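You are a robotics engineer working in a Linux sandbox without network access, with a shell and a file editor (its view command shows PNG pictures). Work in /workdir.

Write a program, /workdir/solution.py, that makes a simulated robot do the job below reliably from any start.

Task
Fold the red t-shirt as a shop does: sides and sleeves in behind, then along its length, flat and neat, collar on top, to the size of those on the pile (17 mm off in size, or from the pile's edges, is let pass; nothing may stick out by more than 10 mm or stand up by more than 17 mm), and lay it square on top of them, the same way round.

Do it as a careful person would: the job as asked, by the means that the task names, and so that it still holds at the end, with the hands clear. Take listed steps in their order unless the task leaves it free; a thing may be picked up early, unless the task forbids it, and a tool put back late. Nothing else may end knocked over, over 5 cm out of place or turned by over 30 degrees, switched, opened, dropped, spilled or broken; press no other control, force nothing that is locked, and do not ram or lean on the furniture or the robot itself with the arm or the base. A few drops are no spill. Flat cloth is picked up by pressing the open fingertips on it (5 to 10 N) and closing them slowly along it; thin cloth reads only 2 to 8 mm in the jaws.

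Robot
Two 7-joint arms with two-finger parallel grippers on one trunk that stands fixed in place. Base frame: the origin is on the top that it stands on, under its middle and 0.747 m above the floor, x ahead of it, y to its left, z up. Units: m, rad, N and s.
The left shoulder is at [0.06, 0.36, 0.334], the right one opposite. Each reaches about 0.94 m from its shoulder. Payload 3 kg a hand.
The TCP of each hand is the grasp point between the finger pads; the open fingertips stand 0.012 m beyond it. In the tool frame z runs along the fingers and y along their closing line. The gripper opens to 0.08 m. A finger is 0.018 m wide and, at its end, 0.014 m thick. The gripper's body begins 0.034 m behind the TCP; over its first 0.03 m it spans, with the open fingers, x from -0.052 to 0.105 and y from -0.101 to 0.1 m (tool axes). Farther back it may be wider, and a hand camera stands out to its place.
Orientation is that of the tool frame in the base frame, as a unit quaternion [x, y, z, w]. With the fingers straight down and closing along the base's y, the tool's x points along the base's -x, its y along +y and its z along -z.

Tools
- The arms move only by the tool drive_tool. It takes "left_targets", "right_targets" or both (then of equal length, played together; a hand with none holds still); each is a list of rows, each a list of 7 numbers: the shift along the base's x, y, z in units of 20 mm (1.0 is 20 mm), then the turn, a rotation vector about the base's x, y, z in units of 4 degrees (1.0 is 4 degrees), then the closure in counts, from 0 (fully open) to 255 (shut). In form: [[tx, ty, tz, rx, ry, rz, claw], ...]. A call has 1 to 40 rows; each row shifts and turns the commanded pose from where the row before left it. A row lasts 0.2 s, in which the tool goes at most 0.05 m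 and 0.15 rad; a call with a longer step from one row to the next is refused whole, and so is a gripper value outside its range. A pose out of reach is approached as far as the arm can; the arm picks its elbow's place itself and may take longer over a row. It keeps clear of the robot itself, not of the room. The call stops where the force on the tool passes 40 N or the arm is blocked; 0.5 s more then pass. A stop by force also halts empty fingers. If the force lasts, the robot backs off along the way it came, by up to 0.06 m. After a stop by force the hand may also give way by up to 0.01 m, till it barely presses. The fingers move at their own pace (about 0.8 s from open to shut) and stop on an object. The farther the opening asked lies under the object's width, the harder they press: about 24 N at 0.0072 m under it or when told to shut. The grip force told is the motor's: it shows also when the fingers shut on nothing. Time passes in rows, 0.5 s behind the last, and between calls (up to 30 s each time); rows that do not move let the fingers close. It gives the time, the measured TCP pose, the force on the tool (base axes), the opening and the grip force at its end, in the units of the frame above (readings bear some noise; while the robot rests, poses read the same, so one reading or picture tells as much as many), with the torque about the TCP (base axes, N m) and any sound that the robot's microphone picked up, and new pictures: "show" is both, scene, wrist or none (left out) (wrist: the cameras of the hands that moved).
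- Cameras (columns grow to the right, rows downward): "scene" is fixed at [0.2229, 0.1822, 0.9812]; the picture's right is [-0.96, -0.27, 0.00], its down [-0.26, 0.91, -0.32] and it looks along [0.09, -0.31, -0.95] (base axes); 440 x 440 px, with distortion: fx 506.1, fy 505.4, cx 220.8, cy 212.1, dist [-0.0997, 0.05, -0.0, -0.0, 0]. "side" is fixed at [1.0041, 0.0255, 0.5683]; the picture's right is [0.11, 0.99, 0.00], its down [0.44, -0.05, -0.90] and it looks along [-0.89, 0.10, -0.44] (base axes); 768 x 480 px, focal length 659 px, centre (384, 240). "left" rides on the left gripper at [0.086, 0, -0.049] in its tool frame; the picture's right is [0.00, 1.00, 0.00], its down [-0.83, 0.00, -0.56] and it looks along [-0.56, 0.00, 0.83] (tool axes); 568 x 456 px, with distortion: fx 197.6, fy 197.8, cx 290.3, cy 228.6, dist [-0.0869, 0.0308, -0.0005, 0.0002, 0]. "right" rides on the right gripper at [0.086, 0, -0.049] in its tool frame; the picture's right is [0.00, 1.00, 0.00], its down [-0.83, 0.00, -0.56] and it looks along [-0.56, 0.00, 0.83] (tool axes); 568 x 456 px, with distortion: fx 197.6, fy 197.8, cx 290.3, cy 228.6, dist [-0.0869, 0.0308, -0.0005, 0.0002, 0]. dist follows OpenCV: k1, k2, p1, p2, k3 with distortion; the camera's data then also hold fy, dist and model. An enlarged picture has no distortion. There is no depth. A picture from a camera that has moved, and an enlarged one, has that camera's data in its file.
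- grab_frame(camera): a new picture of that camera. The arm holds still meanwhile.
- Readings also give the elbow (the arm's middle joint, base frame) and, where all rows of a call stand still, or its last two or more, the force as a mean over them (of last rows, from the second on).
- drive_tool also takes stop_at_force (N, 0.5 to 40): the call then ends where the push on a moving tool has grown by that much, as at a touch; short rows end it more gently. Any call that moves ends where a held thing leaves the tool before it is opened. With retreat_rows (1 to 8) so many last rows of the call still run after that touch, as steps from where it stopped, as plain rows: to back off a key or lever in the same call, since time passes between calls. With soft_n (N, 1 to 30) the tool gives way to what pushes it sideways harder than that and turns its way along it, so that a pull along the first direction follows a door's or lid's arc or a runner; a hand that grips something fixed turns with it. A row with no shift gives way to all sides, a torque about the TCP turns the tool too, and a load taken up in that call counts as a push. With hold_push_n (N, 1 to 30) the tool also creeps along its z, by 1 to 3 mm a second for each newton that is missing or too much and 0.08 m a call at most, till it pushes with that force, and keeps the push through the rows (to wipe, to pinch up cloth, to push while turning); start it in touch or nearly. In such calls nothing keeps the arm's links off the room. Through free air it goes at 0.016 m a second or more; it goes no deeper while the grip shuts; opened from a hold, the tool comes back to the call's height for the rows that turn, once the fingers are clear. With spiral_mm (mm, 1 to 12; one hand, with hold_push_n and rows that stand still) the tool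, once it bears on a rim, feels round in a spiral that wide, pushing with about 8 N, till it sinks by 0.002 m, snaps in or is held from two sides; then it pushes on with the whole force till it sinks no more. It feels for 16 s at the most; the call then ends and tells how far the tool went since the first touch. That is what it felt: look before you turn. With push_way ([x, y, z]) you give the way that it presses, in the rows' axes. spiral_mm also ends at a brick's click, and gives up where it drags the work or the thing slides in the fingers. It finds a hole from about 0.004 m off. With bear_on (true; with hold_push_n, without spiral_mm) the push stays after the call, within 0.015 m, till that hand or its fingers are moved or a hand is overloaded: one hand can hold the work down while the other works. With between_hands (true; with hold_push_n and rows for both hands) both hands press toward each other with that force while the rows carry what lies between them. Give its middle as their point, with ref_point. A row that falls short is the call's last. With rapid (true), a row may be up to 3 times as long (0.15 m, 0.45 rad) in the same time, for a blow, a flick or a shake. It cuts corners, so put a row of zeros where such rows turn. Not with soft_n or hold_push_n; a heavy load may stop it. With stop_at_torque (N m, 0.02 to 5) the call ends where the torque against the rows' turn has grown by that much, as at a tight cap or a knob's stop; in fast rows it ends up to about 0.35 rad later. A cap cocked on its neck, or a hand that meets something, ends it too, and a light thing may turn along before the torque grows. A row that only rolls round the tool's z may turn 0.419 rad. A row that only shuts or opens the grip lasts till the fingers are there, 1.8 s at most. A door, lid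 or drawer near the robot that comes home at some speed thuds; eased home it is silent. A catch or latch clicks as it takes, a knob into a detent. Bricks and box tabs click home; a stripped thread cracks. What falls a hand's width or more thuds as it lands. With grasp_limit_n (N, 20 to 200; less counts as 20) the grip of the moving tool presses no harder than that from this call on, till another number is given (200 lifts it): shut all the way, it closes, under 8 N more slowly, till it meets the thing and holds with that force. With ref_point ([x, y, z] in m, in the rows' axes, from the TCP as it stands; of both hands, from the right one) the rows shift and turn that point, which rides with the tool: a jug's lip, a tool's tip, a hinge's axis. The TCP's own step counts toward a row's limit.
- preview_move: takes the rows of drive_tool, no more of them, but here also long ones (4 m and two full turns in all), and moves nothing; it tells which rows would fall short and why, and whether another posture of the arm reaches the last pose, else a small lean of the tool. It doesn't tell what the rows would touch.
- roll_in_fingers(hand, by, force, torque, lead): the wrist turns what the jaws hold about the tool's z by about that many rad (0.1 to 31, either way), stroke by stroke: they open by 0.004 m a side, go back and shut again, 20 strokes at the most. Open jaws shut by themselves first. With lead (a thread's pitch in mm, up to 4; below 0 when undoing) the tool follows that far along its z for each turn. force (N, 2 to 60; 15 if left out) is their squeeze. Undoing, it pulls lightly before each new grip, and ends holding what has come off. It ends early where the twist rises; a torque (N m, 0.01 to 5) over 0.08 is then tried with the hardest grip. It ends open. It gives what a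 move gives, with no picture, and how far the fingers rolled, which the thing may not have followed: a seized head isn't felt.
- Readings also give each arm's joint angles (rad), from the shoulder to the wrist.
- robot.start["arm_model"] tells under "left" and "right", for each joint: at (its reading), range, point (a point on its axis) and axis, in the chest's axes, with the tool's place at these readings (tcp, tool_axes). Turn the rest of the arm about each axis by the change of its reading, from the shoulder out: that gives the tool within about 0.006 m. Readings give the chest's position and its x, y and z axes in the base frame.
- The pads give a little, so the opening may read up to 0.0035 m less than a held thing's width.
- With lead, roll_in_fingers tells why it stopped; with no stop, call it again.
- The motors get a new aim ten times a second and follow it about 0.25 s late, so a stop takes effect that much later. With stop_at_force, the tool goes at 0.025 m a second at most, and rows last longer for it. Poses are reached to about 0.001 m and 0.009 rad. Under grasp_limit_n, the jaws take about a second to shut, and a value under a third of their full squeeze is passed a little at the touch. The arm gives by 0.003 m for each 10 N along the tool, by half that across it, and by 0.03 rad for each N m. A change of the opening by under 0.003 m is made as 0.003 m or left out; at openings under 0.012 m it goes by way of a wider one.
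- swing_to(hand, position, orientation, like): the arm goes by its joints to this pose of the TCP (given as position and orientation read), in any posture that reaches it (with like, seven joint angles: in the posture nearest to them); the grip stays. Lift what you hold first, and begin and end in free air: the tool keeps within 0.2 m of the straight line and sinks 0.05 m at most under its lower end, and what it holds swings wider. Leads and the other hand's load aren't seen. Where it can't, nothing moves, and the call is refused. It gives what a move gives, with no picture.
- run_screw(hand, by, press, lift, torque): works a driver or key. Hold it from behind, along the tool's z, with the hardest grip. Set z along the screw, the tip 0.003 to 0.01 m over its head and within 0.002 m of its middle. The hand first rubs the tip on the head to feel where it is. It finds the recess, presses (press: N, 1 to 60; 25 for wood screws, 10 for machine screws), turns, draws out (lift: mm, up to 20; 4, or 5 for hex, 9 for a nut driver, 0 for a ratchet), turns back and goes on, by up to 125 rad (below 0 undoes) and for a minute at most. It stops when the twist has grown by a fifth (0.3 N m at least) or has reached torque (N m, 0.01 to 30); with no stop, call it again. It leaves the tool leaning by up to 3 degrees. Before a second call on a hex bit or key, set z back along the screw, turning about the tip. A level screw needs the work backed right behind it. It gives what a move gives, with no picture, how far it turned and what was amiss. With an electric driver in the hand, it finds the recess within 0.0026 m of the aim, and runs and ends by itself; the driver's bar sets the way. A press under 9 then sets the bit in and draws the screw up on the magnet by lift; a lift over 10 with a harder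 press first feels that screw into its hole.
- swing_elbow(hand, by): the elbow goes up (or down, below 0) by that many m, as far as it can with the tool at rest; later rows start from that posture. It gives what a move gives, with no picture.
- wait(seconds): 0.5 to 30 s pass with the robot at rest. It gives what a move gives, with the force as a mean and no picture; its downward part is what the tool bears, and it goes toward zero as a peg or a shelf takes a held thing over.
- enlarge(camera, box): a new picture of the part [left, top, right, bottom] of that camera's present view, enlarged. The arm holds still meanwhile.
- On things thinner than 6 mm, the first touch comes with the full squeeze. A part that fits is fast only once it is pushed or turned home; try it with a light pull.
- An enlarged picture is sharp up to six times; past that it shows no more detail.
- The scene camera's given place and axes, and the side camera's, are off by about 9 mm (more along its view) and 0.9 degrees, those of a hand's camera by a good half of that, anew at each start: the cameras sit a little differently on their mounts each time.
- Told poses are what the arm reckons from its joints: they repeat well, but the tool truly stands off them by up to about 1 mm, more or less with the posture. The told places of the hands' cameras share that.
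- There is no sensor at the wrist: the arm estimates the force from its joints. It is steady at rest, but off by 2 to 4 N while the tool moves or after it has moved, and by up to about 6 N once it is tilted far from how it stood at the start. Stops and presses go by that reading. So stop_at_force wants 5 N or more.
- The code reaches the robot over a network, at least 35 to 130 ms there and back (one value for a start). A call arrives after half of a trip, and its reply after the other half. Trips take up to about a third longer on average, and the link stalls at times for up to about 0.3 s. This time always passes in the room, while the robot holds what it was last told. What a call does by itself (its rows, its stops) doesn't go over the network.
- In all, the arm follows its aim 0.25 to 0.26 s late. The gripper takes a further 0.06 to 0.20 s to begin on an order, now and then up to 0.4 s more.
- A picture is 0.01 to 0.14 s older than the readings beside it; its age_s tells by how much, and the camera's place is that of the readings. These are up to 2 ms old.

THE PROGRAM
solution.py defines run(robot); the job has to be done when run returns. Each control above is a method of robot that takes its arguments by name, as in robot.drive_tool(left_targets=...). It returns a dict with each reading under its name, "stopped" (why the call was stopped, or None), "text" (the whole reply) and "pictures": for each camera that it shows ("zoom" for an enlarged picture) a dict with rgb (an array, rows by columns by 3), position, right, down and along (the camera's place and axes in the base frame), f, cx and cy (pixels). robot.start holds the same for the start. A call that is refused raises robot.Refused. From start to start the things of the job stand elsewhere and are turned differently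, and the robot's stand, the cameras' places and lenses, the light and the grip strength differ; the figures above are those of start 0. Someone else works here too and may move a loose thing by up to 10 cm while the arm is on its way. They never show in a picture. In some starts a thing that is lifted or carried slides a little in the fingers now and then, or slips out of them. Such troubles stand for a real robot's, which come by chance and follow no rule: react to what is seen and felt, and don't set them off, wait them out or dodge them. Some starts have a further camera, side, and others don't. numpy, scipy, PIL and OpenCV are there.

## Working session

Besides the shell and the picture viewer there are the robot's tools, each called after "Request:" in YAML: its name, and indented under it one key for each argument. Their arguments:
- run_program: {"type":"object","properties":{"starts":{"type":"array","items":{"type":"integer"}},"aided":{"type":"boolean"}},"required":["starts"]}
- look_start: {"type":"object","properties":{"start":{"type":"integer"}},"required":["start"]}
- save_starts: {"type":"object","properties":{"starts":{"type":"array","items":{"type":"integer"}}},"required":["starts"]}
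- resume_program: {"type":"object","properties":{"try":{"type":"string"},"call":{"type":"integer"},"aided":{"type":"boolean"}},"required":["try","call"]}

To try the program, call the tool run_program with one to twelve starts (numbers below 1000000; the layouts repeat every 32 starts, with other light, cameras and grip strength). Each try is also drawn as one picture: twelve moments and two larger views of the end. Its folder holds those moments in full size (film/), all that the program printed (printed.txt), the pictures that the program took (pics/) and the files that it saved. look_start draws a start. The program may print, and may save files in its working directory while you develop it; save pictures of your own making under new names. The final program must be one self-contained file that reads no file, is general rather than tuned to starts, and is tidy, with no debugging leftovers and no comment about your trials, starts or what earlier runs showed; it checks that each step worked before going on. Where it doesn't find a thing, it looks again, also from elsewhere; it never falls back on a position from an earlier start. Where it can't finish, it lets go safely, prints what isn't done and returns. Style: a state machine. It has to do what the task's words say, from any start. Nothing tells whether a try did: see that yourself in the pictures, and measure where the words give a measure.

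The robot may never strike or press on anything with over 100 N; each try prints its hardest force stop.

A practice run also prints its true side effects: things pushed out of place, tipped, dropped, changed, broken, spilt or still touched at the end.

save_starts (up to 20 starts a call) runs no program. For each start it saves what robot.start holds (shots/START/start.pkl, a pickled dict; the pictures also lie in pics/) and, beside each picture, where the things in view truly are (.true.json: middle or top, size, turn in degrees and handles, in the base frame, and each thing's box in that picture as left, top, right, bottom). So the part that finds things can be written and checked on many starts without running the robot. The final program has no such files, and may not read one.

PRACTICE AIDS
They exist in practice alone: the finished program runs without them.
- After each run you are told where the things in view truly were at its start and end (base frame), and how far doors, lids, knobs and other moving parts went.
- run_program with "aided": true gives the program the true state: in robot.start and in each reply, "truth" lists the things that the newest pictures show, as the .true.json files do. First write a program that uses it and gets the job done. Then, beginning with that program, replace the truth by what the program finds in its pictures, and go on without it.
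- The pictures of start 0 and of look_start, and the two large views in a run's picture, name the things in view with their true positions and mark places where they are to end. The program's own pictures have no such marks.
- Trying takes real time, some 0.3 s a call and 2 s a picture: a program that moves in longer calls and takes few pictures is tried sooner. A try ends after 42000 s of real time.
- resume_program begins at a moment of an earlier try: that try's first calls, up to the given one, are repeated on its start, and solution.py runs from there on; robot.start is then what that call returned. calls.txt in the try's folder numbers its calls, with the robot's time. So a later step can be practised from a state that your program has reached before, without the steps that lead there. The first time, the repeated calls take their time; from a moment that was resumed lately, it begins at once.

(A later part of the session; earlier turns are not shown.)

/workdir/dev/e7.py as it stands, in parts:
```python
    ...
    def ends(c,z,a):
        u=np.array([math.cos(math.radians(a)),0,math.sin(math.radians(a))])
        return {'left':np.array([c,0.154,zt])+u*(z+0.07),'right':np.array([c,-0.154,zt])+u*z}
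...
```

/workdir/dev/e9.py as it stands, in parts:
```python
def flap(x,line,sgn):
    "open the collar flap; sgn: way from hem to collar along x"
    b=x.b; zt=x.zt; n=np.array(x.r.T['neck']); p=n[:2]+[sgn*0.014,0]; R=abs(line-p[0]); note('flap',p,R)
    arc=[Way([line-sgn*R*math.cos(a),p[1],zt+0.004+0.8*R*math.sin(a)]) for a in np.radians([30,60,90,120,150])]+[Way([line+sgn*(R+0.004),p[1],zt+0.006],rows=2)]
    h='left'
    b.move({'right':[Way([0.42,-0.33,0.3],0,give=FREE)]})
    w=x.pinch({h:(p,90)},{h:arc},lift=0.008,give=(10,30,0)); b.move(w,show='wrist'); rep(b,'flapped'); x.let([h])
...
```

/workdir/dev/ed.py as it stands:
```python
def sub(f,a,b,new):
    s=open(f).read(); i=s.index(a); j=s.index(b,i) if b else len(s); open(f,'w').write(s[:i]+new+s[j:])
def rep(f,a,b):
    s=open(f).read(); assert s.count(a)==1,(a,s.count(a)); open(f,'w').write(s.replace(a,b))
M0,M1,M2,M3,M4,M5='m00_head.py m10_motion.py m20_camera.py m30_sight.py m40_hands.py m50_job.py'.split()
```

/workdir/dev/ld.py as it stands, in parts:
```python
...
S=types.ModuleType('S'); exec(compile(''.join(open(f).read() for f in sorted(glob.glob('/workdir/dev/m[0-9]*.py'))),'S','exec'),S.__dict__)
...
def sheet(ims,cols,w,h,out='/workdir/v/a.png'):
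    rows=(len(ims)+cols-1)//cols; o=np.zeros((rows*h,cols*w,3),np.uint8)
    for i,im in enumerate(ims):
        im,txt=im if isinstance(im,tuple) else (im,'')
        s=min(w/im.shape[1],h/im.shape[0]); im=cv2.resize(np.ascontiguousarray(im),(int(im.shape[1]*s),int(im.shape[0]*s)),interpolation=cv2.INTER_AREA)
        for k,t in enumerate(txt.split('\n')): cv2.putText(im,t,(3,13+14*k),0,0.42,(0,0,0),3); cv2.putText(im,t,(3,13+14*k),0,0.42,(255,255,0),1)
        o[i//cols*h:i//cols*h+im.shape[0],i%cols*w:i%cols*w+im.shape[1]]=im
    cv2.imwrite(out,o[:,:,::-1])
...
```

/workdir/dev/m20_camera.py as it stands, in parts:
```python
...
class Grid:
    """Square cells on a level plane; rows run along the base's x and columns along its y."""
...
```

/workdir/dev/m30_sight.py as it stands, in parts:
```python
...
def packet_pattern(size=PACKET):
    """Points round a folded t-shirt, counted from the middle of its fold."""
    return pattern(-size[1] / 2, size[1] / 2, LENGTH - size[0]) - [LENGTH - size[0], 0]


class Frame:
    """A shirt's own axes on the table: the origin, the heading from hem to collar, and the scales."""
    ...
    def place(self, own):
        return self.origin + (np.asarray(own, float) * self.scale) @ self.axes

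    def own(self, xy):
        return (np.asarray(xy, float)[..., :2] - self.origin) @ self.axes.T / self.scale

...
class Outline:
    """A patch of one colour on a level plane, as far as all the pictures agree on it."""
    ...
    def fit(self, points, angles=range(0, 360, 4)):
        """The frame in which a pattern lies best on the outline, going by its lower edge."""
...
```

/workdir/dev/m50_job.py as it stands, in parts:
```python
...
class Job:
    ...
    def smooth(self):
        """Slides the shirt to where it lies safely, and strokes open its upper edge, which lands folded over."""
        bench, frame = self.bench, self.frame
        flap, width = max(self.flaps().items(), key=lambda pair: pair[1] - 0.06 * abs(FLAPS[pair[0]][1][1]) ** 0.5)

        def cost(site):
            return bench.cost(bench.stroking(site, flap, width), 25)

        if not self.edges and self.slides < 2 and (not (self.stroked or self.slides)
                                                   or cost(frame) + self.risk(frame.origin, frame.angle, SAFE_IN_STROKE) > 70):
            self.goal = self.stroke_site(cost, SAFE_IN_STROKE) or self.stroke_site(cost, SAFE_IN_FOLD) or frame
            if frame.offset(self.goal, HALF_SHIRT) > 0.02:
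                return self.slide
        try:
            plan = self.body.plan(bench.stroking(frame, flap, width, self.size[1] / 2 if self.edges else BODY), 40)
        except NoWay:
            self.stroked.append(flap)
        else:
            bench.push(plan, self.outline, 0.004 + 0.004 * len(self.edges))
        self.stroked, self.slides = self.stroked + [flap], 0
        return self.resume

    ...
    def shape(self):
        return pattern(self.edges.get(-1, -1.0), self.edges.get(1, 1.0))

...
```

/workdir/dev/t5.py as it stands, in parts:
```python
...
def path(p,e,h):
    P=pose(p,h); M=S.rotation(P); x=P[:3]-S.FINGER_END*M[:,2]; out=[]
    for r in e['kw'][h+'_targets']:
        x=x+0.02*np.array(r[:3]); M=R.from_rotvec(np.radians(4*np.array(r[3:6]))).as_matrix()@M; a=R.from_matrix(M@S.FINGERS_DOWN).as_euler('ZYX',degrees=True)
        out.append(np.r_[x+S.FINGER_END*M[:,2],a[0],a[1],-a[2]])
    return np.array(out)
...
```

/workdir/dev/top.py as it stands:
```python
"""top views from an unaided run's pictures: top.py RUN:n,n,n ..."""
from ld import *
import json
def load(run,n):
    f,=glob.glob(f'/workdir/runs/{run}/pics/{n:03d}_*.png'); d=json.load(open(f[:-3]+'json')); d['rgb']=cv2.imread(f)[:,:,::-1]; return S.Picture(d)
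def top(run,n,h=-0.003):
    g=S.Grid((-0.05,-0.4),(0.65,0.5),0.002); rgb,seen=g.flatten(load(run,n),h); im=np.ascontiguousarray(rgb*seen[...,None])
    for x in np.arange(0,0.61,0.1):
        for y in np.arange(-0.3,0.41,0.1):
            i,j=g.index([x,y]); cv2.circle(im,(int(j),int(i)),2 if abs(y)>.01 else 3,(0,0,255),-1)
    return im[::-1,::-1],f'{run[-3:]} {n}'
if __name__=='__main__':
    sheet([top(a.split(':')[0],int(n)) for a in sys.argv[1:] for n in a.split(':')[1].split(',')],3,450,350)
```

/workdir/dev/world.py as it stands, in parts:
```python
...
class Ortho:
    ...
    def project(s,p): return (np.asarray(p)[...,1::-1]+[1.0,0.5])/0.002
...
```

View /workdir/v/a.png

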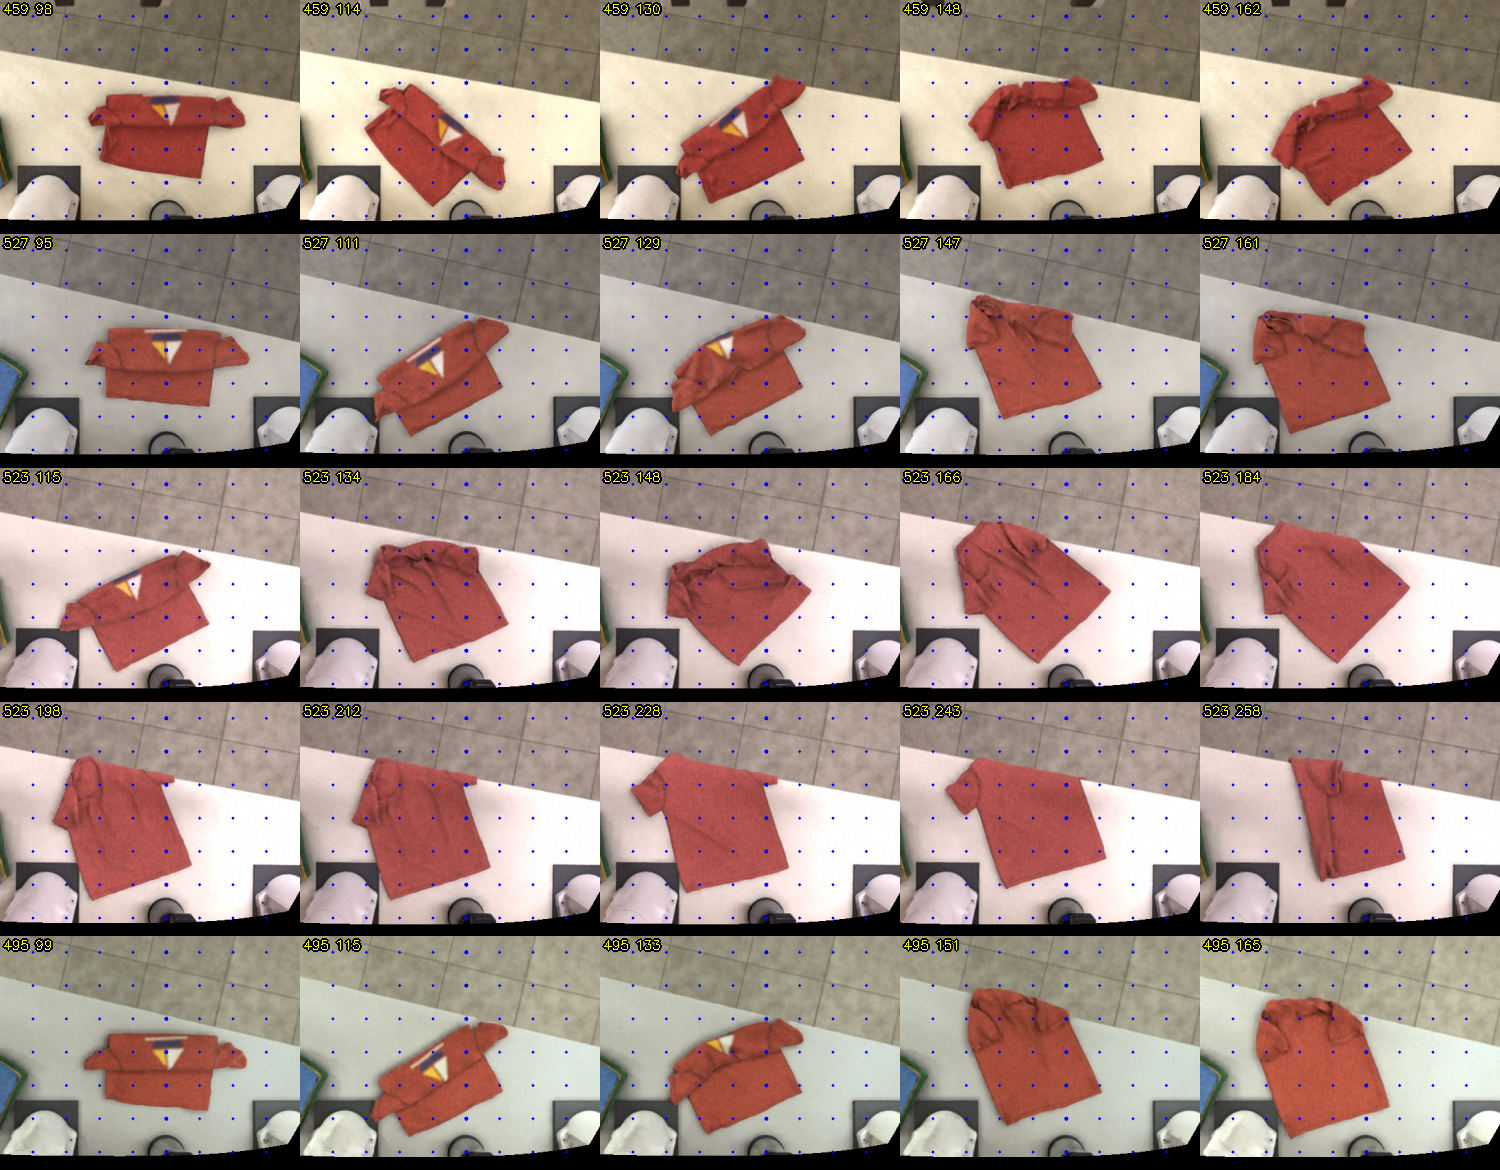

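```bash
cd /workdir/dev; cat > /tmp/w/x.py <<'E'
from ed import *
rep(M5,'''        self.stroked, self.slides = self.stroked + [flap], 0
''','''        # The first stroke only rolls a very wide flap up, so it isn't counted against that flap.
        self.stroked.append(flap if self.stroked or width < 0.15 else None)
        self.slides = 0
''')
E
python3 - < /tmp/w/x.py; cat > ends.py <<'E'
"""last close picture of the pile of each try: ends.py RUN"""
from ld import *
ims=[]
for d in sorted(x for a in sys.argv[1:] for x in glob.glob(f'../runs/{a}*')):
    f=max(glob.glob(d+'/pics/*_zoom.png'),key=lambda f:int(os.path.basename(f).split('_')[0])); im=cv2.imread(f)[:,:,::-1]; h,w=im.shape[:2]
    ims.append((im[h//10:-h//10,w//10:-w//10],d[-3:]))
sheet(ims,4,380,360)
E
python3 ends.py 087
```

```text
(no output)
```

View /workdir/v/a.png

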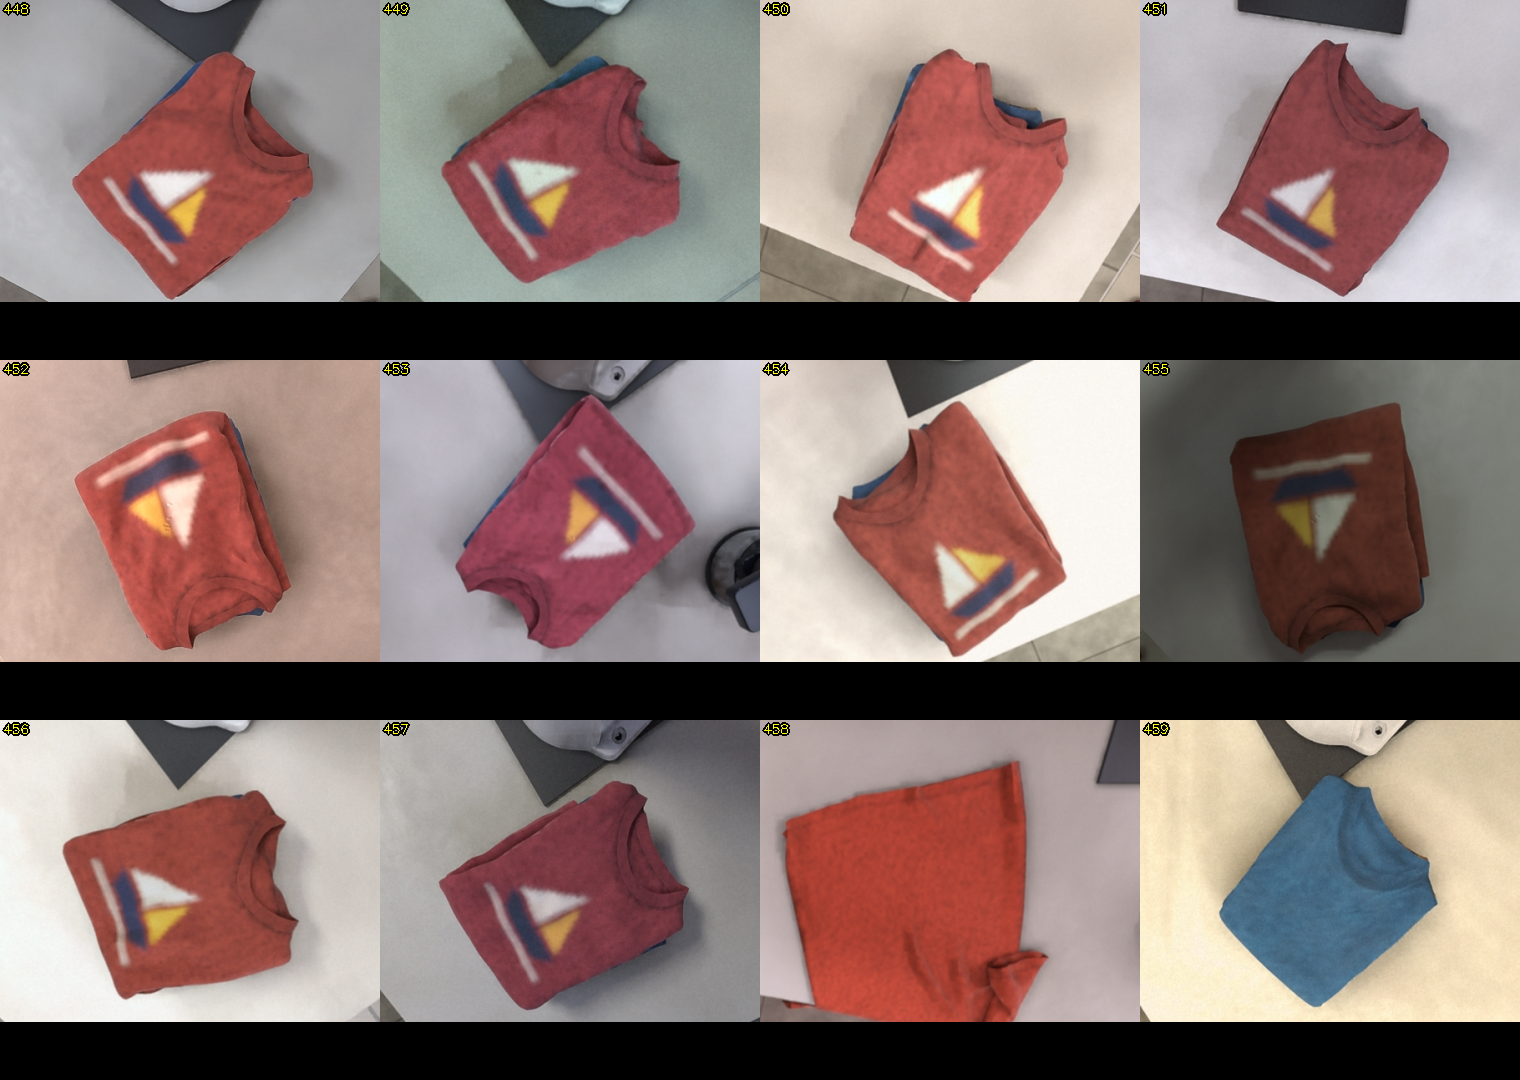

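```bash
cd /workdir/dev; cat > t49.py <<'E'
"""flattened last views of the shirt on the pile"""
from top import *
import re
class Tb:
    covers=staticmethod(lambda xy:np.ones(xy.shape[:-1],bool))
def flat(run,n,z,cell=0.0007):
    p=load(run,n); c=p.position[:2]+p.axes[2][:2]*(z-p.position[2])/p.axes[2][2]
    o=S.Outline([p],S.is_red,z,Tb,S.Grid(c-.2,c+.2,.0015))
    if not 0.028<o.area<0.055: return None
    f=o.fit(S.packet_pattern()); F=S.Frame(f.origin,f.angle)
    if F.own(o.print_points)[:,0].mean()>0.115: F=S.Frame(F.place([.22,0]),F.angle+180)
    g=S.Grid((-0.015,-0.115),(0.24,0.115),cell); px=p.project(np.dstack([F.place(g.xy),np.full(g.shape,z)])).astype(np.float32)
    return cv2.remap(p.rgb,px[...,0],px[...,1],cv2.INTER_LINEAR),p,o,F
def last(run): return max(int(os.path.basename(f).split('_')[0]) for f in glob.glob(f'../runs/{run}/pics/*_zoom.png') if json.load(open(f[:-3]+'json'))['along'][2]<-0.93)
def bright(im): return np.clip(im*(170/np.median(im[100:250,100:230,0])),0,255).astype(np.uint8)
if __name__=='__main__':
    ims=[]
    for d in sorted(x for a in sys.argv[1:] for x in glob.glob(f'../runs/{a}*')):
        if 'Done:' not in open(d+'/printed.txt').read(): continue
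        r=flat(d[8:],last(d[8:]),0.071)
        if r:
            im=bright(r[0])
            for k in range(24): im[:6,int(k*10/.7):int(k*10/.7)+1]=0
            ims.append((im[::-1,::-1],d[-3:]))
    sheet(ims,5,329,364)
E
python3 t49.py 086 087
```

```text
(no output)
```

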